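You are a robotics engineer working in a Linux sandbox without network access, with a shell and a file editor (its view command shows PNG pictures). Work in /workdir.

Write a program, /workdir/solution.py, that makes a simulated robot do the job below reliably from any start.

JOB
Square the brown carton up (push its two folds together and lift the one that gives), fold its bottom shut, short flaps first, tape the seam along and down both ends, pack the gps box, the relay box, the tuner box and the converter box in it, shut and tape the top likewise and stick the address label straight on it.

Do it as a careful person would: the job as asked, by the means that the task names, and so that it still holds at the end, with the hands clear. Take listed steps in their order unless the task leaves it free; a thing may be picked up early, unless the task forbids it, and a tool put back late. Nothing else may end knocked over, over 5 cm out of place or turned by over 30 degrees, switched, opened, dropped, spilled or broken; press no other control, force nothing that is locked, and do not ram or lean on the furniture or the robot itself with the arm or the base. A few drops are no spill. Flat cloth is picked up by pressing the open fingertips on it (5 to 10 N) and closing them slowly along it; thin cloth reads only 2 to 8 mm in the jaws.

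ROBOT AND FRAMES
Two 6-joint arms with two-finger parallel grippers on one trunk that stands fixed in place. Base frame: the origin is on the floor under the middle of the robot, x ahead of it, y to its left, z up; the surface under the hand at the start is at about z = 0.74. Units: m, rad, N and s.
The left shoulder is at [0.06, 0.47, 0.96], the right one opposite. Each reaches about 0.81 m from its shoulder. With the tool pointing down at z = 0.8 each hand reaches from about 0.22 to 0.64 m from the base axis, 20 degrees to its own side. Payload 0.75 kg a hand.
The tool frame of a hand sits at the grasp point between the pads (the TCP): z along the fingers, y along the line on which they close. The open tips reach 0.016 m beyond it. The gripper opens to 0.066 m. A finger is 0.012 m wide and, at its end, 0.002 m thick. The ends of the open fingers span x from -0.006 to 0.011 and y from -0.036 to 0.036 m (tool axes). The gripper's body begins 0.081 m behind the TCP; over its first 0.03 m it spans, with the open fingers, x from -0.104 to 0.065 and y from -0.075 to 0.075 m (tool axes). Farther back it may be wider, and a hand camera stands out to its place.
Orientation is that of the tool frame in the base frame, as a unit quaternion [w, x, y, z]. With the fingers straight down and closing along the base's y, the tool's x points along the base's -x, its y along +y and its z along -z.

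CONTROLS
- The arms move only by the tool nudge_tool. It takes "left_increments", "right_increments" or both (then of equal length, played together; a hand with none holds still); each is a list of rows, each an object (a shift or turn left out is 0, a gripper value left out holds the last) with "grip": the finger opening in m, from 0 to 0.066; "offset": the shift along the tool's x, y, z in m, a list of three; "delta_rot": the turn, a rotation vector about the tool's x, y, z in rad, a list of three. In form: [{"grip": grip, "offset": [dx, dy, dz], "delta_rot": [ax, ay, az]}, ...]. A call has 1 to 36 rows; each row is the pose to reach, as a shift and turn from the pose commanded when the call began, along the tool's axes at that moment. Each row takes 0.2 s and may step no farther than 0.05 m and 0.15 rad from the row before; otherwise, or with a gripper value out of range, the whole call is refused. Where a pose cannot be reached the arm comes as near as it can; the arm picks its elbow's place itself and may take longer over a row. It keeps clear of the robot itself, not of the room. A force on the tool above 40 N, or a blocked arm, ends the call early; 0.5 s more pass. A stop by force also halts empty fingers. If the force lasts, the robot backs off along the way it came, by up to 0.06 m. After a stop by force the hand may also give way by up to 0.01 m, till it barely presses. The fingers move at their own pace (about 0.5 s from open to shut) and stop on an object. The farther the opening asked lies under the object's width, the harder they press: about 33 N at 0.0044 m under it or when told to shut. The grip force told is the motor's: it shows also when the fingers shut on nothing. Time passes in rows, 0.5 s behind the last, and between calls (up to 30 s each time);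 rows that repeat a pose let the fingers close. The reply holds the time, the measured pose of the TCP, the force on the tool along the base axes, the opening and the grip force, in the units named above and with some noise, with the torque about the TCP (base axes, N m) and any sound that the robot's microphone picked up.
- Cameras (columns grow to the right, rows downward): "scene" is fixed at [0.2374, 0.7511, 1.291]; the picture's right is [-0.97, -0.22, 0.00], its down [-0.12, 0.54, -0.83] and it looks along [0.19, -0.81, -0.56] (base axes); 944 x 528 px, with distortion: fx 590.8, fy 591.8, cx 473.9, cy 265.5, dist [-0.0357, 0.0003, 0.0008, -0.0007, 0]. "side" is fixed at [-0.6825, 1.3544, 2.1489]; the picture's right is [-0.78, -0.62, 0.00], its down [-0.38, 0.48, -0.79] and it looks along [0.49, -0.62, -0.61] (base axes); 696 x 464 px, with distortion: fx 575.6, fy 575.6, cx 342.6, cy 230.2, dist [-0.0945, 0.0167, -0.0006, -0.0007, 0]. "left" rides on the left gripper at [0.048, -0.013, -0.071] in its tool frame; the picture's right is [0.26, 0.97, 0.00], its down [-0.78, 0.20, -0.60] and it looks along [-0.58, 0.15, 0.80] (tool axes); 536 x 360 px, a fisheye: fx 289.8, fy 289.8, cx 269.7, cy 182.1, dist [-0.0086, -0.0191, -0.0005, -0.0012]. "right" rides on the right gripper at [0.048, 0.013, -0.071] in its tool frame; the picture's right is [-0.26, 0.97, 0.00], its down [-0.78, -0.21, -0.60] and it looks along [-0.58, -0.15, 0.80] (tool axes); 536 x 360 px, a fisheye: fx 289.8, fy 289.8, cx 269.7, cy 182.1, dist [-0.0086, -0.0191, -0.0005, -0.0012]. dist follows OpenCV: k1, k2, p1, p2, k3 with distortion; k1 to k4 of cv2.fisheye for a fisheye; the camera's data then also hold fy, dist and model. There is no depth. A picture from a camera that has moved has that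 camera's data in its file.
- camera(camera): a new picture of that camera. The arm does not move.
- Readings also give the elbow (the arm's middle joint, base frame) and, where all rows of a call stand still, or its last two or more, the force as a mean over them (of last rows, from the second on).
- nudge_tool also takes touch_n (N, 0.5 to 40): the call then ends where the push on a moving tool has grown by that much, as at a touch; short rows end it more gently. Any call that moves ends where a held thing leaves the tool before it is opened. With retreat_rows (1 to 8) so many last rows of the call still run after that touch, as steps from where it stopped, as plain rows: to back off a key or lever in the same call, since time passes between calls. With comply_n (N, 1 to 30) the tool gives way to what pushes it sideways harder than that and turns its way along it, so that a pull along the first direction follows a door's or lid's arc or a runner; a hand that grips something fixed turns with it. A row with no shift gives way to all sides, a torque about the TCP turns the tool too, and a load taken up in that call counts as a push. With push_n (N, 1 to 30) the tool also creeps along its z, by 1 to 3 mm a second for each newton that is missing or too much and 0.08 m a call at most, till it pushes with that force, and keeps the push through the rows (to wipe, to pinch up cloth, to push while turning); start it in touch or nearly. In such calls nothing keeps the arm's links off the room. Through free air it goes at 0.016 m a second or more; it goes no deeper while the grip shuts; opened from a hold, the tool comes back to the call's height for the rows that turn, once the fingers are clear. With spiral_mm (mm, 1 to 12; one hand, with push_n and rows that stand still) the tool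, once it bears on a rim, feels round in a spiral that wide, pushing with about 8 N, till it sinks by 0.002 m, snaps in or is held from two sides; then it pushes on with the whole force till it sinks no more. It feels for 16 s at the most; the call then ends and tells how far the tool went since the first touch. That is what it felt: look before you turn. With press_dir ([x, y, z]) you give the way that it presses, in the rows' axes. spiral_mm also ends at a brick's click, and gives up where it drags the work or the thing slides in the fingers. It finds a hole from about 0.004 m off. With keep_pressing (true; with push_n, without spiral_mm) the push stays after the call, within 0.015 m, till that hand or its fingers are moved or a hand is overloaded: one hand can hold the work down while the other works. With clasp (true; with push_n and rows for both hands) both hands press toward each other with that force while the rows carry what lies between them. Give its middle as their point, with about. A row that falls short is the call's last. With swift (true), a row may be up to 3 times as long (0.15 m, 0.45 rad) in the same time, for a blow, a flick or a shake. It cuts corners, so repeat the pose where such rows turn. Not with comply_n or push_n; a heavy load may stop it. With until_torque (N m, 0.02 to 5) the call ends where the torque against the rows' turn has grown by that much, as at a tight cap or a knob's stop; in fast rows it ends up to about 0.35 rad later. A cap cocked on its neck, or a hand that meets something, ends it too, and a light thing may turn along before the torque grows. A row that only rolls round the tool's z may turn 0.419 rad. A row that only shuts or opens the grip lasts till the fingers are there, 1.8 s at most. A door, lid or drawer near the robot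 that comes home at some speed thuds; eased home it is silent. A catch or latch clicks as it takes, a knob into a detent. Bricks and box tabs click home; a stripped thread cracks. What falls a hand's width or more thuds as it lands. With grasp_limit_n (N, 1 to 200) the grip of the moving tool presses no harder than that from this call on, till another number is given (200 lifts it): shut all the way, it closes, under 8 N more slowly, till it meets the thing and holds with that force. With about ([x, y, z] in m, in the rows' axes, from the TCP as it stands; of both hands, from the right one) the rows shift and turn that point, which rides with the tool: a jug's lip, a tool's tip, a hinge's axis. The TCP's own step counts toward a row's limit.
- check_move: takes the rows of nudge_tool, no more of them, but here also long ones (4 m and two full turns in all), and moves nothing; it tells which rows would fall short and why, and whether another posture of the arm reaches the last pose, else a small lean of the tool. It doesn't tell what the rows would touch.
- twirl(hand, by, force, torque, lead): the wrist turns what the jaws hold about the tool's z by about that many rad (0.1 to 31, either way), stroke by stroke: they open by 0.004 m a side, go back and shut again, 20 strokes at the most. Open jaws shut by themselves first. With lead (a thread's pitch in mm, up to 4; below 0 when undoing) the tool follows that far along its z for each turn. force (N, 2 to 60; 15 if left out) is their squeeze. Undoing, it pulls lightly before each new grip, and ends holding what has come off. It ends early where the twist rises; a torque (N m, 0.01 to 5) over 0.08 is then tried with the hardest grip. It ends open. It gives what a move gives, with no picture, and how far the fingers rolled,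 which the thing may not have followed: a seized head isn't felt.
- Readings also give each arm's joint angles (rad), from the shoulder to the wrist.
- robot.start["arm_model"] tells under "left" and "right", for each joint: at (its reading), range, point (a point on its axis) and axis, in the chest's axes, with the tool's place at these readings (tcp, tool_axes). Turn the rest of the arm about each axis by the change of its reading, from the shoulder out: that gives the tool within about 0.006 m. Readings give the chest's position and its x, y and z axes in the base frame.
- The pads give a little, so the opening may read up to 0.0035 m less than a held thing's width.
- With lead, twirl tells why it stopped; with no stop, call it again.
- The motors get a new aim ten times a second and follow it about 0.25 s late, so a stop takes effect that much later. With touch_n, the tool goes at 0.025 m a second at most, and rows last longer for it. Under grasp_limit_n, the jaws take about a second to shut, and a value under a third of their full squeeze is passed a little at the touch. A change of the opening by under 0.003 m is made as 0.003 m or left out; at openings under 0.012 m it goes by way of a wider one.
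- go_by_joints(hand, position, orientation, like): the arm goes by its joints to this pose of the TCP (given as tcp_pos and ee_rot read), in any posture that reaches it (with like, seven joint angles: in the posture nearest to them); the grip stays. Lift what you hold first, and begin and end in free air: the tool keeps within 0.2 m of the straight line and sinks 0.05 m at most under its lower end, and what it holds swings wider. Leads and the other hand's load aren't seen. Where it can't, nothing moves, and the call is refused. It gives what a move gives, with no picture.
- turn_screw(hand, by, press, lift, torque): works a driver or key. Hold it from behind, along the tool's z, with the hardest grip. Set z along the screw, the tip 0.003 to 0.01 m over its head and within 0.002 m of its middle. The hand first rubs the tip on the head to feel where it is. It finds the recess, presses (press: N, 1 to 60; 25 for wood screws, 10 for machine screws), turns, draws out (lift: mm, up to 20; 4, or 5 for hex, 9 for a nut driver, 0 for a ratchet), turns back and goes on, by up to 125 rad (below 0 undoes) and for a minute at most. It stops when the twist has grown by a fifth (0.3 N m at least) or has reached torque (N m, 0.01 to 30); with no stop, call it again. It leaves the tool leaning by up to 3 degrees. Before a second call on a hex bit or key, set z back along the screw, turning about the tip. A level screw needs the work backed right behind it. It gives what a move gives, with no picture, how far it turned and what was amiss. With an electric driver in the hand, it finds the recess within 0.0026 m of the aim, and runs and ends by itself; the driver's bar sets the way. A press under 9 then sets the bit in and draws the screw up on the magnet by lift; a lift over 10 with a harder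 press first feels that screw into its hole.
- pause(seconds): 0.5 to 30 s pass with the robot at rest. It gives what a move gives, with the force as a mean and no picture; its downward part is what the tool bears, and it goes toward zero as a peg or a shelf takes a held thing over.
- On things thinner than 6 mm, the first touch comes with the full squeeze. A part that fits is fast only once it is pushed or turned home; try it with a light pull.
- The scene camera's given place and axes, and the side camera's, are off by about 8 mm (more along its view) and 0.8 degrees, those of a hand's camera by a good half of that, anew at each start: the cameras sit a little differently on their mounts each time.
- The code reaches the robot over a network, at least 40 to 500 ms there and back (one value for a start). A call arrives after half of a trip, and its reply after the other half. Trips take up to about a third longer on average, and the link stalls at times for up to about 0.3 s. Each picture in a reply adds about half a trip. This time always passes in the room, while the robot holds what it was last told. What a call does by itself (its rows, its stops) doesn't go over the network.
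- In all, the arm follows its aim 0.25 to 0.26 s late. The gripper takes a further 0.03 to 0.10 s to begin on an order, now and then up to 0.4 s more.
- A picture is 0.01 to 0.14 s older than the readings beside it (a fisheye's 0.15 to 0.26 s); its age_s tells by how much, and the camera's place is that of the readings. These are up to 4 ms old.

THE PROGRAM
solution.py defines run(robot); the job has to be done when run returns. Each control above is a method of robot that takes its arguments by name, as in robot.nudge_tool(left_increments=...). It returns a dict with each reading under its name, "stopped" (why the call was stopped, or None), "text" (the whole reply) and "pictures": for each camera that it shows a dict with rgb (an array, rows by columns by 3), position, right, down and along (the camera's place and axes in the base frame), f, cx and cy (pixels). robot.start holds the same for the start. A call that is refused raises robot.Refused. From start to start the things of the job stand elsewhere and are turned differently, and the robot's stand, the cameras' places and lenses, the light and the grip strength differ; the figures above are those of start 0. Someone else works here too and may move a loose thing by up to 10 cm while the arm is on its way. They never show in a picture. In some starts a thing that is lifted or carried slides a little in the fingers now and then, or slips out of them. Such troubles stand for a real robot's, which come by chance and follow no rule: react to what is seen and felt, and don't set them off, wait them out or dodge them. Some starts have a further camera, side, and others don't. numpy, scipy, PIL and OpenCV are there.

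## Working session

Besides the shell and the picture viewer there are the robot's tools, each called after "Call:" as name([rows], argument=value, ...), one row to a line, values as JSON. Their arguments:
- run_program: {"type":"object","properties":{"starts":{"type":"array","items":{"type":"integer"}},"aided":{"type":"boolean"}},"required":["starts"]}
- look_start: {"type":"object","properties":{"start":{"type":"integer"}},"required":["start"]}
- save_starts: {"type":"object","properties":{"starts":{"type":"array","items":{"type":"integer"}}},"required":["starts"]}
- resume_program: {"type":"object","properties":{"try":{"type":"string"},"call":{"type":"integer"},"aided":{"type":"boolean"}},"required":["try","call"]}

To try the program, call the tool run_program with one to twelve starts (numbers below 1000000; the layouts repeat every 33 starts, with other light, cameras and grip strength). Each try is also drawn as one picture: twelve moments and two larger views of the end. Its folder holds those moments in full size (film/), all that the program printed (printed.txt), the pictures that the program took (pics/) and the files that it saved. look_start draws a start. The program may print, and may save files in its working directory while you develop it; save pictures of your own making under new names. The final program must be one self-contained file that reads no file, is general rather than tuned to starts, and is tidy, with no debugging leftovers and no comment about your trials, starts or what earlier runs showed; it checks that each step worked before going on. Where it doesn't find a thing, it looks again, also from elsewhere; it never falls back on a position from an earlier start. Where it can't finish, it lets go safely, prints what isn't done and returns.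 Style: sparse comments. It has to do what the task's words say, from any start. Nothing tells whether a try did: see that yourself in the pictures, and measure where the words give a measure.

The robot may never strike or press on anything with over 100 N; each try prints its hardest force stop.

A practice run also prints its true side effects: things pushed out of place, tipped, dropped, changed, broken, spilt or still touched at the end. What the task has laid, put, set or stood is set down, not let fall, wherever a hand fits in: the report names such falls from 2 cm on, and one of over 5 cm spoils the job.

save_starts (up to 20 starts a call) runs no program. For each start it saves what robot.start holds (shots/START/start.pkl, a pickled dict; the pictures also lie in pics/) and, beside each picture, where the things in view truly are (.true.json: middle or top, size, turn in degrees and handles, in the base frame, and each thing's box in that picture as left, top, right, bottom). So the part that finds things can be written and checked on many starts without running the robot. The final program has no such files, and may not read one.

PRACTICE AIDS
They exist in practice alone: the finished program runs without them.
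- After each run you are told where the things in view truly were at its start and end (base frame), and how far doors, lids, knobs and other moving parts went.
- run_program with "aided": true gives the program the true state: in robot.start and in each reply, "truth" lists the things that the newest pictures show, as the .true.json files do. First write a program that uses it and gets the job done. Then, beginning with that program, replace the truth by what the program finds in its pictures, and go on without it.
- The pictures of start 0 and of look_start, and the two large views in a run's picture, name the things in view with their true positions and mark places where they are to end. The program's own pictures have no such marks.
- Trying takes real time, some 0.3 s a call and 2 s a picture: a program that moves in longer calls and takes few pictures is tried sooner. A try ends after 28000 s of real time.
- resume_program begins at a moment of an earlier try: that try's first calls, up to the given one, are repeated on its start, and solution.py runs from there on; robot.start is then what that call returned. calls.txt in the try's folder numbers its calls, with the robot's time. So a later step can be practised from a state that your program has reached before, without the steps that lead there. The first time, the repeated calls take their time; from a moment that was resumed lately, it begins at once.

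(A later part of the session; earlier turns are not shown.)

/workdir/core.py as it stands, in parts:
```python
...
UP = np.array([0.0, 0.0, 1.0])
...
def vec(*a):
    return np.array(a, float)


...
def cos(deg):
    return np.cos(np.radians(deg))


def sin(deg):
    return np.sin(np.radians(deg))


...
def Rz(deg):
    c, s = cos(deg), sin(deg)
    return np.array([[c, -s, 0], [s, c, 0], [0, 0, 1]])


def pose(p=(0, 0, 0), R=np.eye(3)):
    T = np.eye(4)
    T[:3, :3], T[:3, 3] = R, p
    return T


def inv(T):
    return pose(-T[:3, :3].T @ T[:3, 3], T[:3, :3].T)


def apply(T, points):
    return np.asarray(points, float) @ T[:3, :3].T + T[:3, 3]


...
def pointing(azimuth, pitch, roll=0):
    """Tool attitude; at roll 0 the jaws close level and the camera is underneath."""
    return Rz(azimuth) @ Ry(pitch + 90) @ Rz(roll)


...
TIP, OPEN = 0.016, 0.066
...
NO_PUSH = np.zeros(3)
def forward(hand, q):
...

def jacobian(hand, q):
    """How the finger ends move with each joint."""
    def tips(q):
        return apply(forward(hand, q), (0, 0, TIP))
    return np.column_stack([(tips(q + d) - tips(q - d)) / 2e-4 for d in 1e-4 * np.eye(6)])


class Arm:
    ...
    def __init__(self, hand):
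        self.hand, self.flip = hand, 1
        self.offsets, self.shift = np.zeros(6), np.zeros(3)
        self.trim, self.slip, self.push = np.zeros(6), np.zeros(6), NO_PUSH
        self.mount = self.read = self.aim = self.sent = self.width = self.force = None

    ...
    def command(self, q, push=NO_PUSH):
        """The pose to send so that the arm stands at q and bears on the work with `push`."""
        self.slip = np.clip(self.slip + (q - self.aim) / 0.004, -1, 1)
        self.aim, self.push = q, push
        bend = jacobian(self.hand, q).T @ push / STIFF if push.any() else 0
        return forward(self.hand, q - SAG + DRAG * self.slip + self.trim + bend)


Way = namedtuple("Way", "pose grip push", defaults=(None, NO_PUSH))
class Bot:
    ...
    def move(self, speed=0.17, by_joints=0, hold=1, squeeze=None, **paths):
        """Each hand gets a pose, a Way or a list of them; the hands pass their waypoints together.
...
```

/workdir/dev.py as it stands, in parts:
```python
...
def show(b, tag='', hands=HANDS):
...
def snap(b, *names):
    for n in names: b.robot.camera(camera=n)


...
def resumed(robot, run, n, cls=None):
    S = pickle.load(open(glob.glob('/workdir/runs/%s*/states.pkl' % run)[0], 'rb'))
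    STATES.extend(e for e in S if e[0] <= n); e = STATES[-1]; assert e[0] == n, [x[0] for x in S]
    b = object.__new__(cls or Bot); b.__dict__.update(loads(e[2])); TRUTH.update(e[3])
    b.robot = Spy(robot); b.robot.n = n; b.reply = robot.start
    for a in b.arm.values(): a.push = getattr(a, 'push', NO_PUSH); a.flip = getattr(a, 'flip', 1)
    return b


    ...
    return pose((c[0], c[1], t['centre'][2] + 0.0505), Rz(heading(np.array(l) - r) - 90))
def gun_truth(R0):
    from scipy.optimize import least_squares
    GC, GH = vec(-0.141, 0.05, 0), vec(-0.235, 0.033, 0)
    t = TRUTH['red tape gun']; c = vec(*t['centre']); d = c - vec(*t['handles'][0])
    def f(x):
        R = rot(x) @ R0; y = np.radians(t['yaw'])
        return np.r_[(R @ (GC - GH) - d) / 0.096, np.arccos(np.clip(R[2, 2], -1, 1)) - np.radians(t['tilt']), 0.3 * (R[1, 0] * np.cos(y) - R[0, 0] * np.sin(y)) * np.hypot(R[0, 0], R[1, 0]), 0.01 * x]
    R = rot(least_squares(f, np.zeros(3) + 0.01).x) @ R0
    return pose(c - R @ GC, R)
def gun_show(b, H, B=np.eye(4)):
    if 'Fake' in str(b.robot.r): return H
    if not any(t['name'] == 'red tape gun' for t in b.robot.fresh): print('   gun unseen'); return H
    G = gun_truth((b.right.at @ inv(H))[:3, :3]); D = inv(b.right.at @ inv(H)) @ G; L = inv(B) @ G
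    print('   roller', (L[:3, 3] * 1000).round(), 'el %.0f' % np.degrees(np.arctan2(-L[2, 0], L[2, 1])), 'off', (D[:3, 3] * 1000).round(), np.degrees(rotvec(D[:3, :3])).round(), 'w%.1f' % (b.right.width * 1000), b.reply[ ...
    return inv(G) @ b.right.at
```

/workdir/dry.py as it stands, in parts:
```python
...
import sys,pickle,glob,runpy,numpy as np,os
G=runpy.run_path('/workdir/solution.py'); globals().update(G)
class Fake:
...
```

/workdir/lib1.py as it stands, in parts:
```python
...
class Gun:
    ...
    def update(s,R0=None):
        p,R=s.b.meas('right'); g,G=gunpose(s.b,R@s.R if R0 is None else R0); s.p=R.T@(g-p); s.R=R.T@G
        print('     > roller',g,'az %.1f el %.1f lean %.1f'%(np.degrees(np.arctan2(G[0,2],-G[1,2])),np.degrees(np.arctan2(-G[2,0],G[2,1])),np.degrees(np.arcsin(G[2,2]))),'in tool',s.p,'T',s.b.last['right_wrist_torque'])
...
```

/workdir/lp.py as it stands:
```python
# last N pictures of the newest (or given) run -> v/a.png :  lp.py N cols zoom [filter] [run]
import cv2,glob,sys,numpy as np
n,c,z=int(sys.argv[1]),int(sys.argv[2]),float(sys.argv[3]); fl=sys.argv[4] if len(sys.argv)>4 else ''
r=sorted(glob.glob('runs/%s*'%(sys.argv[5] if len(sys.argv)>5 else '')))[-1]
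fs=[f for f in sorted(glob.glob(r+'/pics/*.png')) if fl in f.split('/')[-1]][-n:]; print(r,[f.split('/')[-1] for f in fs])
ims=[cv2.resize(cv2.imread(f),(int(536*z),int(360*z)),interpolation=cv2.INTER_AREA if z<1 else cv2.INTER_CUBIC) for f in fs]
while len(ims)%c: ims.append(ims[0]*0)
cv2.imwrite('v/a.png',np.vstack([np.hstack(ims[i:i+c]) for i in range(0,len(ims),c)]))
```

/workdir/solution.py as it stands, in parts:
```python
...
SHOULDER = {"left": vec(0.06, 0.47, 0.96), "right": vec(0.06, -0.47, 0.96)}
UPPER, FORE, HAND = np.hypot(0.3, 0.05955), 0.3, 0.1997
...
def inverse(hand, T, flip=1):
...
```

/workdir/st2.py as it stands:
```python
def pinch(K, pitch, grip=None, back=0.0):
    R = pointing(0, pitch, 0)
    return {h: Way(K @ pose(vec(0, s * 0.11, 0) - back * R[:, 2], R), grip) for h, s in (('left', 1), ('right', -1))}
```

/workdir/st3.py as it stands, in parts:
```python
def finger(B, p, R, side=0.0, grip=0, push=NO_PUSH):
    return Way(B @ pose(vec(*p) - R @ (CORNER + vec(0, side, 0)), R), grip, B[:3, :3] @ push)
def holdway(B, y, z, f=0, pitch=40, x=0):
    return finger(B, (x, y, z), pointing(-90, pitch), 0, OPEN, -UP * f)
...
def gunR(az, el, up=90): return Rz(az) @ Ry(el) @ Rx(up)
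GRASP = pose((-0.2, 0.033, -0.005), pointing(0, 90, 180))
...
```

View /workdir/v/a.png

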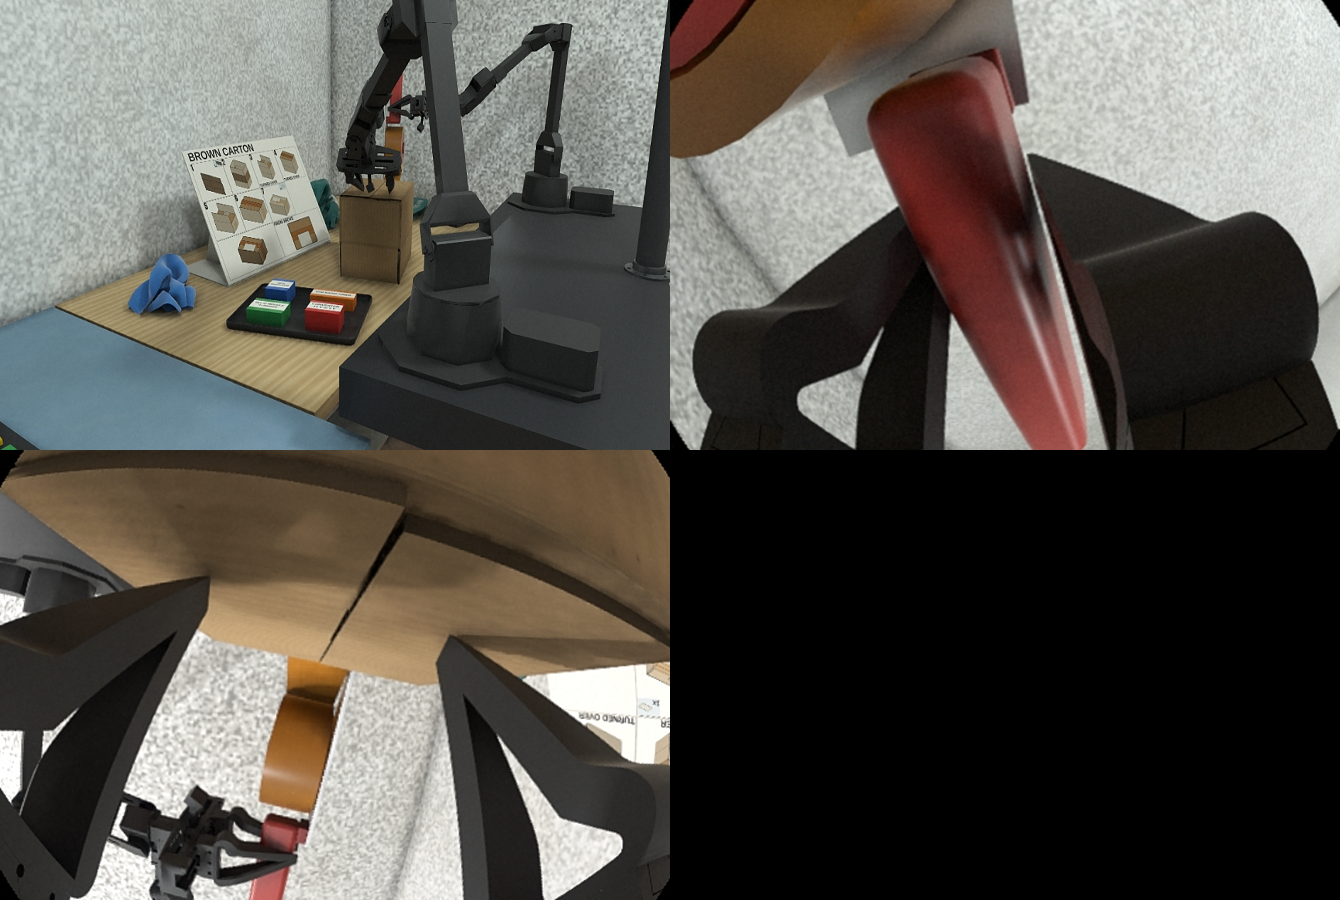

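```bash
cd /workdir; python3 - <<'E'
s=open('dev.py').read()
s=s.replace("def gun_truth(R0):","def gun_truth(R0, w=1.0):").replace("np.arccos(np.clip(R[2, 2], -1, 1)) - np.radians(t['tilt']), 0.3 * (","w * (np.arccos(np.clip(R[2, 2], -1, 1)) - np.radians(t['tilt'])), w * 0.3 * (")
s=s.replace("G = gun_truth((b.right.at @ inv(H))[:3, :3]);","G = gun_truth((b.right.at @ inv(H))[:3, :3], 0);")
open('dev.py','w').write(s)
s=open('core.py').read()
s=s.replace('''def jacobian(hand, q):
    """How the finger ends move with each joint."""
    def tips(q):
        return apply(forward(hand, q), (0, 0, TIP))''','''def jacobian(hand, q, point):
    """How a point that rides with the tool moves with each joint."""
    def tips(q):
        return apply(forward(hand, q), point)''')
s=s.replace("jacobian(self.hand, q).T","jacobian(self.hand, q, self.working).T").replace("        self.mount = self.read","        self.working = vec(0, 0, TIP)\n        self.mount = self.read")
open('core.py','w').write(s)
s=open('dev.py').read()
s=s.replace("a.flip = getattr(a, 'flip', 1)","a.flip = getattr(a, 'flip', 1); a.working = getattr(a, 'working', vec(0, 0, TIP))")
open('dev.py','w').write(s)
E
cat > e8.py <<'E'
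@safe
def run(robot):
    b = resumed(robot, '067', 76)
    B = pose((0.4145, -0.0175, 0.9165), Rz(14.2))
    b.H = gun_show(b, GRASP, B); b.right.working = inv(b.H)[:3, 3]
    def G(y, z, el, f=NO_PUSH): return Way(B @ pose((0, y, z), gunR(-90, el)) @ b.H, push=B[:3, :3] @ f)
    def corner(a, el, f=3): return G(-0.111 - 0.0125 * cos(a), 0.002 + 0.0125 * sin(a), el, vec(0, cos(a), -sin(a)) * f)
    b.move(speed=0.04, right=[corner(0, 100, 2), corner(45, 98), corner(90, 95, 5)]); show(b, 'corner'); gun_show(b, b.H, B); snap(b, 'left')
    b.move(speed=0.04, right=G(-0.05, 0.0145, 90, -UP * 6)); show(b, 'along'); gun_show(b, b.H, B); snap(b, 'left', 'scene')
E
./mk st1.py st2.py st3.py e8.py; python3 dry.py 067 76 | cut -c1-100 | grep -v kbf
```

```text
(no output)
```

Call:
resume_program(try="067_start34", call=76, aided=true)

```text
start 34: the program ran to its end; ended at 164 s after 5 calls; force stops 0; side effects: pc carton back bottom is still touched; pc carton front bottom is still touched; pc gun is still touched; picture: runs/068_start34/film.png
truly, at the start (base frame, m): brown carton middle [0.462, 0.041, 0.742], turned -86.0 degrees; gps box middle [0.508, 0.296, 0.76], turned 106.0 degrees; brown carton inside top [0.418, 0.038, 0.818], turned -86.0 degrees; relay box middle [0.475, 0.381, 0.757], turned 106.0 degrees; tuner box middle [0.39, 0.26, 0.756], turned 106.0 degrees; converter box middle [0.358, 0.347, 0.762], turned 106.0 degrees; address label middle [0.334, -0.519, 0.815], turned -104.0 degrees; brown carton back bottom flap middle [0.385, -0.115, 0.751], turned to 0.0 degrees (shut 90.0, open 0.0); brown carton front bottom flap middle [0.373, 0.034, 0.742], turned to 0.0 degrees (shut 90.0, open 0.0); brown carton left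 bottom flap middle [0.375, 0.07, 0.748], turned to 0.0 degrees (shut 90.0, open 0.0); brown carton right bottom flap middle [0.392, -0.15, 0.744], turned to -0.0 degrees (shut 90.0, open 0.0); black order tray middle [0.43, 0.321, 0.747], turned 106.0 degrees; brown carton back wall middle [0.474, -0.108, 0.751], turned to 178.0 degrees (shut 90.0, open 0.0); brown carton left wall middle [0.459, 0.076, 0.748], turned to 2.0 degrees (shut 90.0, open 0.0); brown carton left top flap middle [0.544, 0.083, 0.748], turned to 0.0 degrees (shut 90.0, open 0.0); brown carton back top flap middle [0.562, -0.101, 0.751], turned to 0.0 degrees (shut 90.0, open 0.0)
truly, at the end (base frame, m): brown carton middle [0.339, -0.033, 0.866], turned -76.0 degrees; gps box middle [0.508, 0.296, 0.76], turned 106.0 degrees; brown carton inside top [0.414, -0.014, 0.911], turned -76.0 degrees; relay box middle [0.475, 0.381, 0.757], turned 106.0 degrees; tuner box middle [0.39, 0.26, 0.756], turned 106.0 degrees; converter box middle [0.358, 0.347, 0.762], turned 106.0 degrees; address label middle [0.334, -0.519, 0.815], turned -104.0 degrees; brown carton left bottom flap middle [0.395, 0.054, 0.912], turned to 91.2 degrees (shut 90.0, open 0.0); brown carton front bottom flap middle [0.376, -0.024, 0.917], turned to 90.3 degrees (shut 90.0, open 0.0); brown carton back bottom flap middle [0.453, -0.011, 0.917], turned to 90.4 degrees (shut 90.0, open 0.0); brown carton left wall middle [0.387, 0.091, 0.866], turned to 87.4 degrees (shut 90.0, open 0.0); red tape gun middle [0.456, -0.147, 1.063], turned -79.0 degrees; brown carton back wall middle [0.49, -0.002, 0.866], turned to 92.6 degrees (shut 90.0, open 0.0); brown carton left top flap middle [0.387, 0.091, 0.781], turned to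 0.0 degrees (shut 90.0, open 0.0); brown carton front top flap middle [0.34, -0.033, 0.778], turned to 1.3 degrees (shut 90.0, open 0.0); brown carton back top flap middle [0.489, -0.002, 0.778], turned to 1.8 degrees (shut 90.0, open 0.0)
truly, parts that move: brown carton back bottom flap turns from 90 (shut) to 0 (open) degrees: 0 at the start, 0 to 90.4 on the way, 90.4 at the end; brown carton front bottom flap turns from 90 (shut) to 0 (open) degrees: 0 at the start, 0 to 90.3 on the way, 90.3 at the end; brown carton left bottom flap turns from 90 (shut) to 0 (open) degrees: 0 at the start, 0 to 91.2 on the way, 91.2 at the end; brown carton right bottom flap turns from 90 (shut) to 0 (open) degrees: -0 at the start, -0 to 91.6 on the way, 91.6 at the end; brown carton back wall turns from 90 (shut) to 0 (open) degrees: 178 at the start, 92.6 to 178 on the way, 92.6 at the end; brown carton left wall turns from 90 (shut) to 0 (open) degrees: 2 at the start, 2 to 87.4 on the way, 87.4 at the end; brown carton left top flap turns from 90 (shut) to 0 (open) degrees: 0 at the start, 0 to 0 on the way, 0 at the end; brown carton back top flap turns from 90 (shut) to 0 (open) degrees: 0 at the start, 0 to 1.8 on the way, 1.8 at the end
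   roller [   2. -127.  -14.] el 96 off [  2.   3. -17.] [-1.  5.  1.] w21.9 [-0.32, -0.17, -0.1]
corner [77 t161] l0,-2,1 F0,-1,27 r-4,6,10 F-2,-4,-4 | kbf=90 fbf=90 lbf=91 lw=87 rbf=92 [0.339, -0.033, 0.866] y-76.0 t90
   roller [   1. -124.    3.] el 93 off [-1. -2. -1.] [-0.  1. -0.] w21.6 [-0.12, -0.03, 0.12]
EXTRA {'heard': 'rip'}
along [79 t164] l0,-2,1 F0,0,27 r-14,17,15 F-1,-10,-5 | kbf=90 fbf=90 lbf=91 lw=87 rbf=92 [0.339, -0.033, 0.866] y-76.0 t90
   roller [   6. -126.   -3.] el 74 off [ 3. 33. -2.] [-0.  1. 10.] w24.0 [-0.9, -0.14, 0.05]
```

```bash
cd /workdir; python3 lp.py 2 2 1.25 left
```

```text
runs/068_start34 ['108_left.png', '110_left.png']
```

View /workdir/v/a.png

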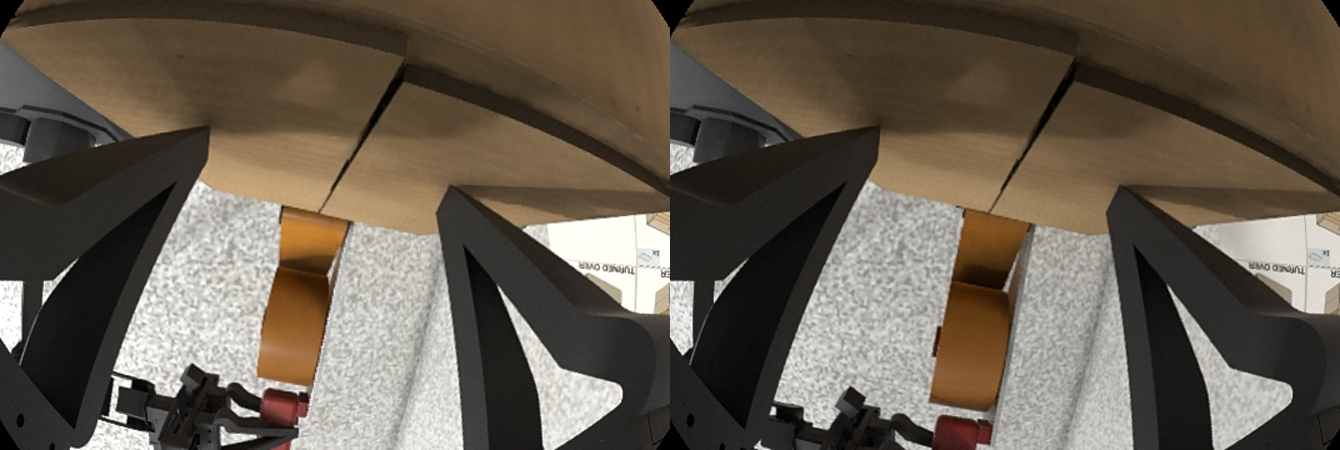

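```bash
cd /workdir; cat > e8.py <<'E'
@safe
def run(robot):
    b = resumed(robot, '067', 76)
    B = pose((0.4145, -0.0175, 0.9165), Rz(14.2))
    b.H = gun_show(b, GRASP, B); b.right.working = inv(b.H)[:3, 3]
    def G(y, z, el, f=NO_PUSH): return Way(B @ pose((0, y, z), gunR(-90, el)) @ b.H, push=B[:3, :3] @ f)
    b.move(speed=0.04, right=[G(-0.124, 0.01, 100, vec(0, 1, 2)), G(-0.122, 0.03, 100, vec(0, 0, 2))]); show(b, 'above'); gun_show(b, b.H, B); snap(b, 'left')
    b.move(speed=0.04, right=[G(-0.1, 0.024, 100, vec(0, 1, 1)), G(-0.09, 0.0145, 100, vec(0, 1, -3))]); show(b, 'on top'); gun_show(b, b.H, B); snap(b, 'left')
    b.move(speed=0.04, right=G(-0.04, 0.0145, 100, vec(0, 2, -4))); show(b, 'along'); gun_show(b, b.H, B); snap(b, 'left')
E
./mk st1.py st2.py st3.py e8.py; python3 dry.py 067 76 | cut -c1-100 | grep -v kbf
```

```text
(no output)
```

Call:
resume_program(try="067_start34", call=76, aided=true)

```text
start 34: the program ran to its end; ended at 165 s after 6 calls; force stops 0; side effects: pc carton back bottom is still touched; pc carton front bottom is still touched; pc gun is still touched; picture: runs/069_start34/film.png
truly, at the start (base frame, m): brown carton middle [0.462, 0.041, 0.742], turned -86.0 degrees; gps box middle [0.508, 0.296, 0.76], turned 106.0 degrees; brown carton inside top [0.418, 0.038, 0.818], turned -86.0 degrees; relay box middle [0.475, 0.381, 0.757], turned 106.0 degrees; tuner box middle [0.39, 0.26, 0.756], turned 106.0 degrees; converter box middle [0.358, 0.347, 0.762], turned 106.0 degrees; address label middle [0.334, -0.519, 0.815], turned -104.0 degrees; brown carton back bottom flap middle [0.385, -0.115, 0.751], turned to 0.0 degrees (shut 90.0, open 0.0); brown carton front bottom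 flap middle [0.373, 0.034, 0.742], turned to 0.0 degrees (shut 90.0, open 0.0); brown carton left bottom flap middle [0.375, 0.07, 0.748], turned to 0.0 degrees (shut 90.0, open 0.0); brown carton right bottom flap middle [0.392, -0.15, 0.744], turned to -0.0 degrees (shut 90.0, open 0.0); black order tray middle [0.43, 0.321, 0.747], turned 106.0 degrees; brown carton back wall middle [0.474, -0.108, 0.751], turned to 178.0 degrees (shut 90.0, open 0.0); brown carton left wall middle [0.459, 0.076, 0.748], turned to 2.0 degrees (shut 90.0, open 0.0); brown carton left top flap middle [0.544, 0.083, 0.748], turned to 0.0 degrees (shut 90.0, open 0.0); brown carton back top flap middle [0.562, -0.101, 0.751], turned to 0.0 degrees (shut 90.0, open 0.0)
truly, at the end (base frame, m): brown carton middle [0.339, -0.033, 0.866], turned -76.0 degrees; gps box middle [0.508, 0.296, 0.76], turned 106.0 degrees; brown carton inside top [0.414, -0.014, 0.911], turned -76.0 degrees; relay box middle [0.475, 0.381, 0.757], turned 106.0 degrees; tuner box middle [0.39, 0.26, 0.756], turned 106.0 degrees; converter box middle [0.358, 0.347, 0.762], turned 106.0 degrees; address label middle [0.334, -0.519, 0.815], turned -104.0 degrees; brown carton left bottom flap middle [0.395, 0.054, 0.912], turned to 91.2 degrees (shut 90.0, open 0.0); brown carton front bottom flap middle [0.376, -0.024, 0.917], turned to 90.3 degrees (shut 90.0, open 0.0); brown carton back bottom flap middle [0.453, -0.011, 0.917], turned to 90.4 degrees (shut 90.0, open 0.0); brown carton left wall middle [0.387, 0.091, 0.866], turned to 87.4 degrees (shut 90.0, open 0.0); red tape gun middle [0.44, -0.123, 1.058], turned 105.0 degrees; brown carton back wall middle [0.49, -0.002, 0.866], turned to 92.6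 degrees (shut 90.0, open 0.0); brown carton left top flap middle [0.387, 0.091, 0.781], turned to 0.0 degrees (shut 90.0, open 0.0); brown carton front top flap middle [0.34, -0.033, 0.778], turned to 1.3 degrees (shut 90.0, open 0.0); brown carton back top flap middle [0.489, -0.002, 0.778], turned to 1.8 degrees (shut 90.0, open 0.0)
truly, parts that move: brown carton back bottom flap turns from 90 (shut) to 0 (open) degrees: 0 at the start, 0 to 90.4 on the way, 90.4 at the end; brown carton front bottom flap turns from 90 (shut) to 0 (open) degrees: 0 at the start, 0 to 90.3 on the way, 90.3 at the end; brown carton left bottom flap turns from 90 (shut) to 0 (open) degrees: 0 at the start, 0 to 91.2 on the way, 91.2 at the end; brown carton right bottom flap turns from 90 (shut) to 0 (open) degrees: -0 at the start, -0 to -0 on the way, -0 at the end; brown carton back wall turns from 90 (shut) to 0 (open) degrees: 178 at the start, 92.6 to 178 on the way, 92.6 at the end; brown carton left wall turns from 90 (shut) to 0 (open) degrees: 2 at the start, 2 to 87.4 on the way, 87.4 at the end; brown carton left top flap turns from 90 (shut) to 0 (open) degrees: 0 at the start, 0 to 0 on the way, 0 at the end; brown carton back top flap turns from 90 (shut) to 0 (open) degrees: 0 at the start, 0 to 1.8 on the way, 1.8 at the end
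   roller [   2. -127.  -14.] el 96 off [  2.   3. -17.] [-1.  5.  1.] w21.9 [-0.32, -0.17, -0.1]
above [77 t160] l0,-2,1 F0,-1,27 r-2,1,1 F1,1,-6 | kbf=90 ktf=2 fbf=90 lbf=91 lw=87 [0.339, -0.033, 0.866] y-76.0 t90
   roller [   4. -122.   30.] el 101 off [-0.  0. -2.] [-0.  1. -0.] w21.6 [0.01, -0.1, -0.08]
on top [79 t163] l0,-2,1 F-1,0,26 r1,-3,1 F1,-1,-2 | kbf=90 ktf=2 fbf=90 lbf=91 lw=87 [0.339, -0.033, 0.866] y-76.0 t90
   roller [  0. -85.  14.] el 101 off [-0. -0. -1.] [-0.  0. -0.] w21.6 [0.05, 0.16, 0.11]
along [81 t165] l0,-2,1 F-1,-1,27 r2,-3,3 F-2,-4,-2 | kbf=90 ktf=2 fbf=90 lbf=91 lw=87 [0.339, -0.033, 0.866] y-76.0 t90
   roller [ -0. -30.  14.] el 102 off [-0. -1. -2.] [-0.  1. -0.] w21.6 [0.15, 0.08, 0.13]
```

```bash
cd /workdir; python3 lp.py 3 2 1.25 left
```

```text
runs/069_start34 ['109_left.png', '111_left.png', '114_left.png']
```

View /workdir/v/a.png

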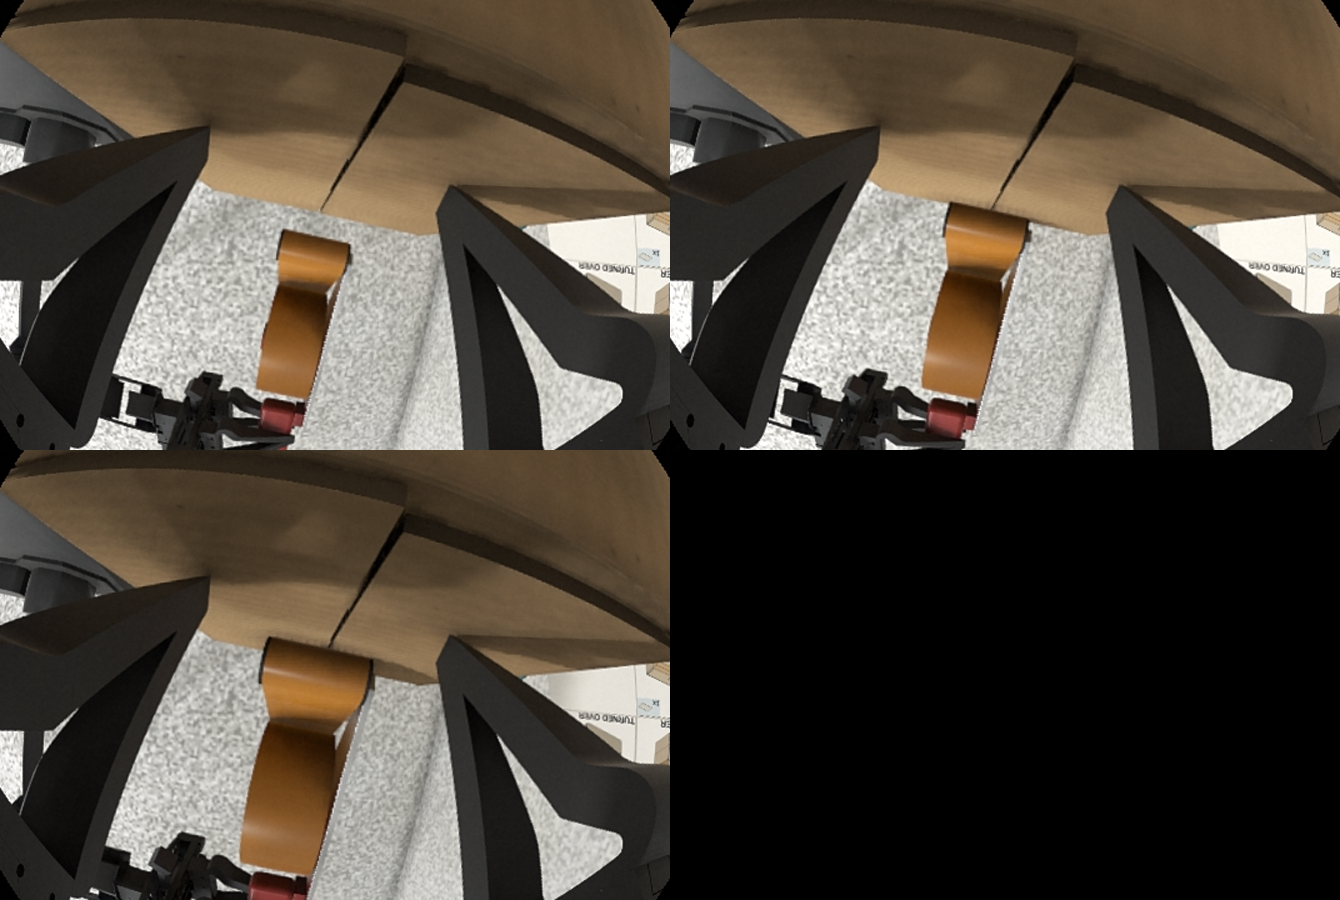

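```bash
cd /workdir; cat > e8.py <<'E'
@safe
def run(robot):
    b = resumed(robot, '069', 81)
    B = pose((0.4145, -0.0175, 0.9165), Rz(14.2))
    def G(y, z, el, f=NO_PUSH): return Way(B @ pose((0, y, z), gunR(-90, el)) @ b.H, push=B[:3, :3] @ f)
    b.move(speed=0.04, right=[G(-0.04, 0.045, 100, vec(0, 0, 2))]); show(b, 'above', ['right']); snap(b, 'left')
    b.move(speed=0.06, right=[G(-0.095, 0.03, 90, vec(0, 0, 2)), G(-0.095, 0.0145, 90, vec(0, 0, -10))]); show(b, 'on top', ['right']); gun_show(b, b.H, B)
    b.move(speed=0.04, right=G(-0.04, 0.0145, 90, vec(0, 1, -10))); show(b, 'along', ['right']); gun_show(b, b.H, B)
    b.move(speed=0.04, right=[G(-0.04, 0.045, 90, vec(0, 0, 2))]); show(b, 'above', ['right']); gun_show(b, b.H, B); snap(b, 'left')
E
./mk st1.py st2.py st3.py e8.py; python3 dry.py 069 81 | cut -c1-100 | grep -v kbf
```

```text
(no output)
```

Call:
resume_program(try="069_start34", call=81, aided=true)

```text
start 34: the program ran to its end; ended at 174 s after 6 calls; force stops 0; side effects: pc carton back bottom is still touched; pc carton front bottom is still touched; pc gun is still touched; picture: runs/070_start34/film.png
truly, at the start (base frame, m): brown carton middle [0.462, 0.041, 0.742], turned -86.0 degrees; gps box middle [0.508, 0.296, 0.76], turned 106.0 degrees; brown carton inside top [0.418, 0.038, 0.818], turned -86.0 degrees; relay box middle [0.475, 0.381, 0.757], turned 106.0 degrees; tuner box middle [0.39, 0.26, 0.756], turned 106.0 degrees; converter box middle [0.358, 0.347, 0.762], turned 106.0 degrees; address label middle [0.334, -0.519, 0.815], turned -104.0 degrees; brown carton back bottom flap middle [0.385, -0.115, 0.751], turned to 0.0 degrees (shut 90.0, open 0.0); brown carton front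 bottom flap middle [0.373, 0.034, 0.742], turned to 0.0 degrees (shut 90.0, open 0.0); brown carton left bottom flap middle [0.375, 0.07, 0.748], turned to 0.0 degrees (shut 90.0, open 0.0); brown carton right bottom flap middle [0.392, -0.15, 0.744], turned to -0.0 degrees (shut 90.0, open 0.0); black order tray middle [0.43, 0.321, 0.747], turned 106.0 degrees; brown carton back wall middle [0.474, -0.108, 0.751], turned to 178.0 degrees (shut 90.0, open 0.0); brown carton left wall middle [0.459, 0.076, 0.748], turned to 2.0 degrees (shut 90.0, open 0.0); brown carton left top flap middle [0.544, 0.083, 0.748], turned to 0.0 degrees (shut 90.0, open 0.0); brown carton back top flap middle [0.562, -0.101, 0.751], turned to 0.0 degrees (shut 90.0, open 0.0)
truly, at the end (base frame, m): brown carton middle [0.339, -0.033, 0.866], turned -76.0 degrees; gps box middle [0.508, 0.296, 0.76], turned 106.0 degrees; brown carton inside top [0.414, -0.014, 0.911], turned -76.0 degrees; relay box middle [0.475, 0.381, 0.757], turned 106.0 degrees; tuner box middle [0.39, 0.26, 0.756], turned 106.0 degrees; converter box middle [0.358, 0.347, 0.762], turned 106.0 degrees; address label middle [0.334, -0.519, 0.815], turned -104.0 degrees; brown carton left bottom flap middle [0.395, 0.054, 0.912], turned to 91.2 degrees (shut 90.0, open 0.0); brown carton front bottom flap middle [0.376, -0.024, 0.917], turned to 90.3 degrees (shut 90.0, open 0.0); brown carton back bottom flap middle [0.453, -0.011, 0.917], turned to 90.4 degrees (shut 90.0, open 0.0); brown carton left wall middle [0.387, 0.091, 0.866], turned to 87.4 degrees (shut 90.0, open 0.0); red tape gun middle [0.436, -0.102, 1.099], turned 129.0 degrees; brown carton back wall middle [0.49, -0.002, 0.866], turned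 to 92.6 degrees (shut 90.0, open 0.0); brown carton left top flap middle [0.387, 0.091, 0.781], turned to 0.0 degrees (shut 90.0, open 0.0); brown carton front top flap middle [0.34, -0.033, 0.778], turned to 1.3 degrees (shut 90.0, open 0.0); brown carton back top flap middle [0.489, -0.002, 0.778], turned to 1.8 degrees (shut 90.0, open 0.0)
truly, parts that move: brown carton back bottom flap turns from 90 (shut) to 0 (open) degrees: 0 at the start, 0 to 90.4 on the way, 90.4 at the end; brown carton front bottom flap turns from 90 (shut) to 0 (open) degrees: 0 at the start, 0 to 90.3 on the way, 90.3 at the end; brown carton left bottom flap turns from 90 (shut) to 0 (open) degrees: 0 at the start, 0 to 91.2 on the way, 91.2 at the end; brown carton right bottom flap turns from 90 (shut) to 0 (open) degrees: -0 at the start, -0 to -0 on the way, -0 at the end; brown carton back wall turns from 90 (shut) to 0 (open) degrees: 178 at the start, 92.6 to 178 on the way, 92.6 at the end; brown carton left wall turns from 90 (shut) to 0 (open) degrees: 2 at the start, 2 to 87.4 on the way, 87.4 at the end; brown carton left top flap turns from 90 (shut) to 0 (open) degrees: 0 at the start, 0 to 0 on the way, 0 at the end; brown carton back top flap turns from 90 (shut) to 0 (open) degrees: 0 at the start, 0 to 1.8 on the way, 1.8 at the end
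above [82 t167] r0,-3,3 F1,1,-6 | kbf=90 ktf=2 fbf=90 lbf=91 lw=87 [0.339, -0.033, 0.866] y-76.0 t90
EXTRA {'heard': 'rip'}
on top [84 t169] r-3,4,2 F2,0,9 | kbf=90 ktf=2 fbf=90 lbf=91 lw=87 [0.339, -0.033, 0.866] y-76.0 t90
   roller [  1. -96.  14.] el 91 off [-1. -4.  2.] [ 0. -0. -1.] w21.6 [0.32, 0.23, 0.13]
EXTRA {'heard': 'rip'}
along [85 t172] r-3,3,3 F-1,-4,6 | kbf=90 ktf=2 fbf=90 lbf=91 lw=87 [0.339, -0.033, 0.866] y-76.0 t90
   roller [ -1. -36.  15.] el 92 off [-3. -7.  3.] [ 0. -1. -2.] w21.6 [0.24, 0.04, 0.1]
EXTRA {'heard': 'rip'}
above [86 t174] r-1,-1,3 F0,0,-7 | kbf=90 ktf=2 fbf=90 lbf=91 lw=87 [0.339, -0.033, 0.866] y-76.0 t90
   roller [ -2. -33.  43.] el 92 off [-1. -4.  3.] [ 0. -1. -1.] w21.6 [0.06, -0.09, 0.01]
```

```bash
cd /workdir; python3 lp.py 2 2 1.25 left
```

```text
runs/070_start34 ['116_left.png', '121_left.png']
```

View /workdir/v/a.png

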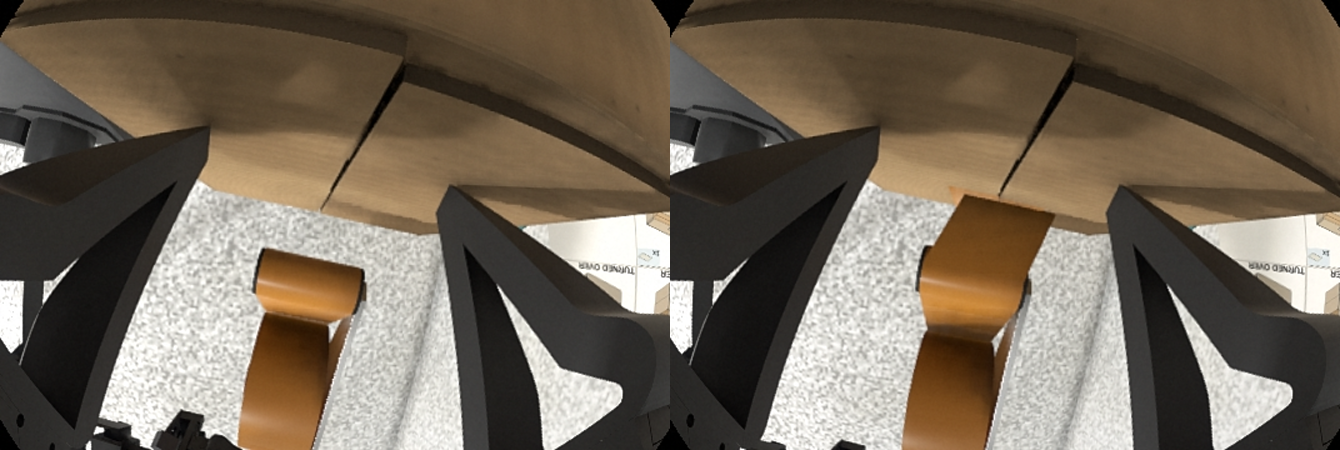

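```bash
cd /workdir
cat > e8.py <<'E'
@safe
def run(robot):
    b = resumed(robot, '070', 85)
    B = pose((0.4145, -0.0175, 0.9165), Rz(14.2))
    def G(y, z, el, f=NO_PUSH): return Way(B @ pose((0, y, z), gunR(-90, el)) @ b.H, push=B[:3, :3] @ f)
    def say(t): show(b, t, ['right']); gun_show(b, b.H, B)
    b.move(speed=0.05, right=G(0.01, 0.0145, 95, vec(0, 1, -10))); say('along')
    b.move(left=[holdway(B, 0.065, 0.015), holdway(B, 0.2, 0.06)]); say('left off')
    b.move(by_joints=1, left=finger(B, (0.12, 0.24, 0.03), pointing(-135, 50), 0, OPEN))
    b.move(speed=0.05, right=G(0.1, 0.0145, 75, vec(0, 1, -10))); say('end'); snap(b, 'left')
    b.move(speed=0.04, right=[G(0.115, 0.013, 70, vec(0, 0, -4)), G(0.127, 0.0, 65, vec(0, 0, 0))]); say('corner'); snap(b, 'left')
    b.move(speed=0.04, right=[G(0.13, -0.045, 62, vec(0, 0, 0))]); say('down'); snap(b, 'left')
    b.move(speed=0.04, right=[G(0.125, -0.05, 62, vec(0, -3, 0))]); say('press'); snap(b, 'left')
E
./mk st1.py st2.py st3.py e8.py; python3 dry.py 070 85 | cut -c1-100 | grep -v kbf
```

```text
['376,run', '523,run', '256,move', '266,leg', '171,need'] <run_path>.Failed: the right hand cannot r
```

```bash
cd /workdir; cat > /tmp/q.py <<'E'
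import sys,runpy,numpy as np
globals().update(runpy.run_path('/workdir/solution.py'))
for c,psi in (((0.4145,-0.0175),14.2),((0.42,-0.06),20),((0.42,-0.08),10),((0.42,-0.1),0),((0.43,-0.08),25)):
  print(c,psi)
  for z0 in (0.9165,0.848):
    B=pose((*c,z0),Rz(psi)); o=[]
    for y,z,el in ((-0.124,-0.05,135),(-0.124,0.015,120),(0,0.015,90),(0.1,0.015,75),(0.125,0,65),(0.125,-0.05,62),(0.125,-0.05,45),(0.125,-0.05,30),(0.17,0.015,90)):
        T=B@pose((0,y,z),gunR(-90,el))@GRASP
        w=T[:3,3]-HAND*T[:3,2]-SHOULDER['right']; q=inverse('right',T,-1)
        o.append('%.2f'%norm(w)+('' if q is None else str(np.degrees(q[3:]).round().astype(int)).replace('  ',' ')))
    print('  ',*o)
E
python3 /tmp/q.py
```

```text
(0.4145, -0.0175) 14.2
   0.27[ 16 -60 37] 0.31[ 33 -41  4] 0.45[ 74 -54 -64] 0.57[ 88 -61 -101] 0.61 0.61 0.65 0.69 0.58[ 90 -62 -90]
   0.27[ 14 -74 41] 0.28[ 26 -54 14] 0.42[ 67 -58 -51] 0.55[ 82 -62 -89] 0.60[ 89 -64 -113] 0.60[ 88 -64 -113] 0.65 0.69 0.56[ 84 -63 -77]
(0.42, -0.06) 20
   0.29[ -6 -58 48] 0.31[ 3 -36 27] 0.40[ 63 -45 -55] 0.51[ 80 -55 -88] 0.55[ 84 -58 -104] 0.54[ 80 -59 -99] 0.58[ 85 -61 -125] 0.61 0.52[ 82 -55 -75]
   0.29[ -6 -71 47] 0.29[ 3 -51 28] 0.38[ 54 -51 -41] 0.49[ 73 -57 -75] 0.53[ 78 -59 -92] 0.53[ 75 -61 -89] 0.58[ 81 -62 -116] 0.61 0.50[ 75 -58 -63]
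(0.42, -0.08) 10
   0.23[ 9 -63 41] 0.27[ 27 -40  8] 0.41[ 72 -55 -61] 0.53[ 84 -63 -93] 0.57[ 88 -66 -110] 0.57[ 85 -66 -107] 0.61 0.65 0.54[ 86 -64 -80]
   0.23[ 8 -80 43] 0.25[ 21 -55 18] 0.38[ 65 -60 -47] 0.51[ 79 -65 -81] 0.56[ 83 -66 -99] 0.56[ 82 -67 -97] 0.61 0.65 0.52[ 81 -65 -69]
(0.42, -0.1) 0
   0.19[ 28 -69 34] 0.24[ 51 -49 -9] 0.41[ 79 -66 -65] 0.55[ 87 -72 -97] 0.59[ 91 -73 -118] 0.59[ 89 -74 -115] 0.64 0.67 0.56[ 88 -72 -85]
   0.19[ 26 -87 44] 0.21[ 41 -62  8] 0.39[ 74 -69 -52] 0.53[ 84 -72 -86] 0.58[ 87 -73 -106] 0.58[ 86 -74 -105] 0.63 0.67 0.54[ 85 -73 -74]
(0.43, -0.08) 25
   0.32[-20 -56 57] 0.34[-18 -36 44] 0.39[ 52 -37 -46] 0.47[ 74 -49 -81] 0.51[ 77 -53 -95] 0.50[ 73 -55 -90] 0.54[ 77 -58 -112] 0.57[ 80 -59 -130] 0.48[ 75 -50 -68]
   0.32[-18 -68 52] 0.32[-14 -49 39] 0.36[ 41 -46 -32] 0.45[ 65 -53 -68] 0.49[ 70 -56 -82] 0.49[ 67 -58 -79] 0.54[ 72 -60 -102] 0.57[ 76 -60 -123] 0.46[ 67 -53 -55]
```

```bash
cd /workdir; python3 - <<'E'
s=open('e8.py').read()
s=s.replace("G(0.1, 0.0145, 75,","G(0.1, 0.0145, 85,").replace("G(0.115, 0.013, 70,","G(0.115, 0.013, 82,").replace("G(0.127, 0.0, 65,","G(0.13, 0.005, 78,").replace("G(0.13, -0.045, 62,","G(0.14, -0.045, 75,").replace("G(0.125, -0.05, 62,","G(0.125, -0.05, 72,")
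open('e8.py','w').write(s)
E
./mk st1.py st2.py st3.py e8.py; python3 dry.py 070 85 | cut -c1-100 | grep -v kbf
```

```text
(no output)
```

Call:
resume_program(try="070_start34", call=85, aided=true)

```text
start 34: the program ran to its end; ended at 189 s after 11 calls; force stops 0; side effects: pc gun is still touched; picture: runs/071_start34/film.png
truly, at the start (base frame, m): brown carton middle [0.462, 0.041, 0.742], turned -86.0 degrees; gps box middle [0.508, 0.296, 0.76], turned 106.0 degrees; brown carton inside top [0.418, 0.038, 0.818], turned -86.0 degrees; relay box middle [0.475, 0.381, 0.757], turned 106.0 degrees; tuner box middle [0.39, 0.26, 0.756], turned 106.0 degrees; converter box middle [0.358, 0.347, 0.762], turned 106.0 degrees; address label middle [0.334, -0.519, 0.815], turned -104.0 degrees; brown carton back bottom flap middle [0.385, -0.115, 0.751], turned to 0.0 degrees (shut 90.0, open 0.0); brown carton front bottom flap middle [0.373, 0.034, 0.742], turned to 0.0 degrees (shut 90.0, open 0.0); brown carton left bottom flap middle [0.375, 0.07, 0.748], turned to 0.0 degrees (shut 90.0, open 0.0); brown carton right bottom flap middle [0.392, -0.15, 0.744], turned to -0.0 degrees (shut 90.0, open 0.0); black order tray middle [0.43, 0.321, 0.747], turned 106.0 degrees; brown carton back wall middle [0.474, -0.108, 0.751], turned to 178.0 degrees (shut 90.0, open 0.0); brown carton left wall middle [0.459, 0.076, 0.748], turned to 2.0 degrees (shut 90.0, open 0.0); brown carton left top flap middle [0.544, 0.083, 0.748], turned to 0.0 degrees (shut 90.0, open 0.0); brown carton back top flap middle [0.562, -0.101, 0.751], turned to 0.0 degrees (shut 90.0, open 0.0)
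truly, at the end (base frame, m): brown carton middle [0.356, -0.1, 0.894], turned -78.0 degrees; gps box middle [0.508, 0.296, 0.76], turned 106.0 degrees; brown carton inside top [0.428, -0.07, 0.935], turned -78.0 degrees; relay box middle [0.475, 0.381, 0.757], turned 106.0 degrees; tuner box middle [0.39, 0.26, 0.756], turned 106.0 degrees; converter box middle [0.358, 0.347, 0.762], turned 106.0 degrees; address label middle [0.334, -0.519, 0.815], turned -104.0 degrees; red tape gun middle [0.399, 0.093, 1.0], turned -72.0 degrees; brown carton left bottom flap middle [0.413, -0.005, 0.914], turned to 91.1 degrees (shut 90.0, open 0.0); brown carton left wall middle [0.41, 0.017, 0.859], turned to 87.4 degrees (shut 90.0, open 0.0); brown carton front bottom flap middle [0.39, -0.076, 0.941], turned to 90.3 degrees (shut 90.0, open 0.0); brown carton back bottom flap middle [0.467, -0.067, 0.942], turned to 90.3 degrees (shut 90.0, open 0.0); black order tray middle [0.43, 0.321, 0.747], turned 106.0 degrees; brown carton back wall middle [0.507, -0.075, 0.894], turned to 92.6 degrees (shut 90.0, open 0.0); brown carton left top flap middle [0.414, -0.01, 0.778], turned to 1.4 degrees (shut 90.0, open 0.0); carton leaflet middle [0.74, 0.08, 0.873], turned -95.0 degrees
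truly, parts that move: brown carton back bottom flap turns from 90 (shut) to 0 (open) degrees: 0 at the start, 0 to 90.4 on the way, 90.3 at the end; brown carton front bottom flap turns from 90 (shut) to 0 (open) degrees: 0 at the start, 0 to 90.3 on the way, 90.3 at the end; brown carton left bottom flap turns from 90 (shut) to 0 (open) degrees: 0 at the start, 0 to 91.2 on the way, 91.1 at the end; brown carton right bottom flap turns from 90 (shut) to 0 (open) degrees: -0 at the start, -0 to -0 on the way, -0 at the end; brown carton back wall turns from 90 (shut) to 0 (open) degrees: 178 at the start, 92.6 to 178 on the way, 92.6 at the end; brown carton left wall turns from 90 (shut) to 0 (open) degrees: 2 at the start, 2 to 87.4 on the way, 87.4 at the end; brown carton left top flap turns from 90 (shut) to 0 (open) degrees: 0 at the start, 0 to 1.4 on the way, 1.4 at the end; brown carton back top flap turns from 90 (shut) to 0 (open) degrees: 0 at the start, 0 to 1.8 on the way, 1.3 at the end
along [86 t173] r-3,2,3 F-1,-4,7 | kbf=90 ktf=2 fbf=90 lbf=91 lw=87 [0.339, -0.033, 0.866] y-76.0 t90
   roller [-2. 13. 14.] el 97 off [-1. -5.  5.] [ 0. -1. -2.] w21.6 [0.38, 0.06, 0.13]
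left off [87 t177] r-3,2,3 F-1,-4,6 | kbf=90 fbf=90 lbf=91 lw=87 [0.339, -0.033, 0.866] y-76.0 t90
   roller [-2. 14. 14.] el 97 off [-1. -5.  4.] [ 0. -1. -1.] w21.6 [0.33, 0.05, 0.07]
end [89 t182] r0,-1,5 F0,-3,7 | kbf=90 fbf=90 lbf=91 lw=87 [0.337, -0.024, 0.874] y-76.0 t90
   roller [ -4. 121.  13.] el 91 off [-3. -7.  4.] [ 0. -1. -2.] w21.6 [0.57, 0.05, -0.02]
corner [91 t186] r-1,3,-6 F-2,-9,0 | kbf=90 fbf=90 lbf=91 lw=87 [0.334, -0.009, 0.884] y-76.0 t90
   roller [ -6. 144.  10.] el 82 off [-1. -8.  9.] [ 0. -2. -2.] w21.6 [0.26, -0.05, 0.1]
down [93 t188] r4,0,-9 F-1,-5,2 | kbf=90 fbf=90 lbf=91 lw=87 [0.327, 0.022, 0.903] y-77.0 t91
   roller [-11. 195. -31.] el 90 off [-12. -35.  10.] [  0.  -3. -10.] w23.7 [0.7, 0.23, -0.07]
press [95 t189] r-16,9,16 F3,10,-5 | kbf=90 fbf=90 lbf=91 lw=87 [0.349, -0.059, 0.904] y-78.0 t91
   roller [ 17. 123. -66.] el 75 off [ -7. -22.  -7.] [-1.  3. -6.] w23.1 [0.19, 0.1, 0.06]
```

```bash
cd /workdir; python3 lp.py 4 2 1.25 left
```

```text
runs/071_start34 ['125_left.png', '127_left.png', '129_left.png', '131_left.png']
```

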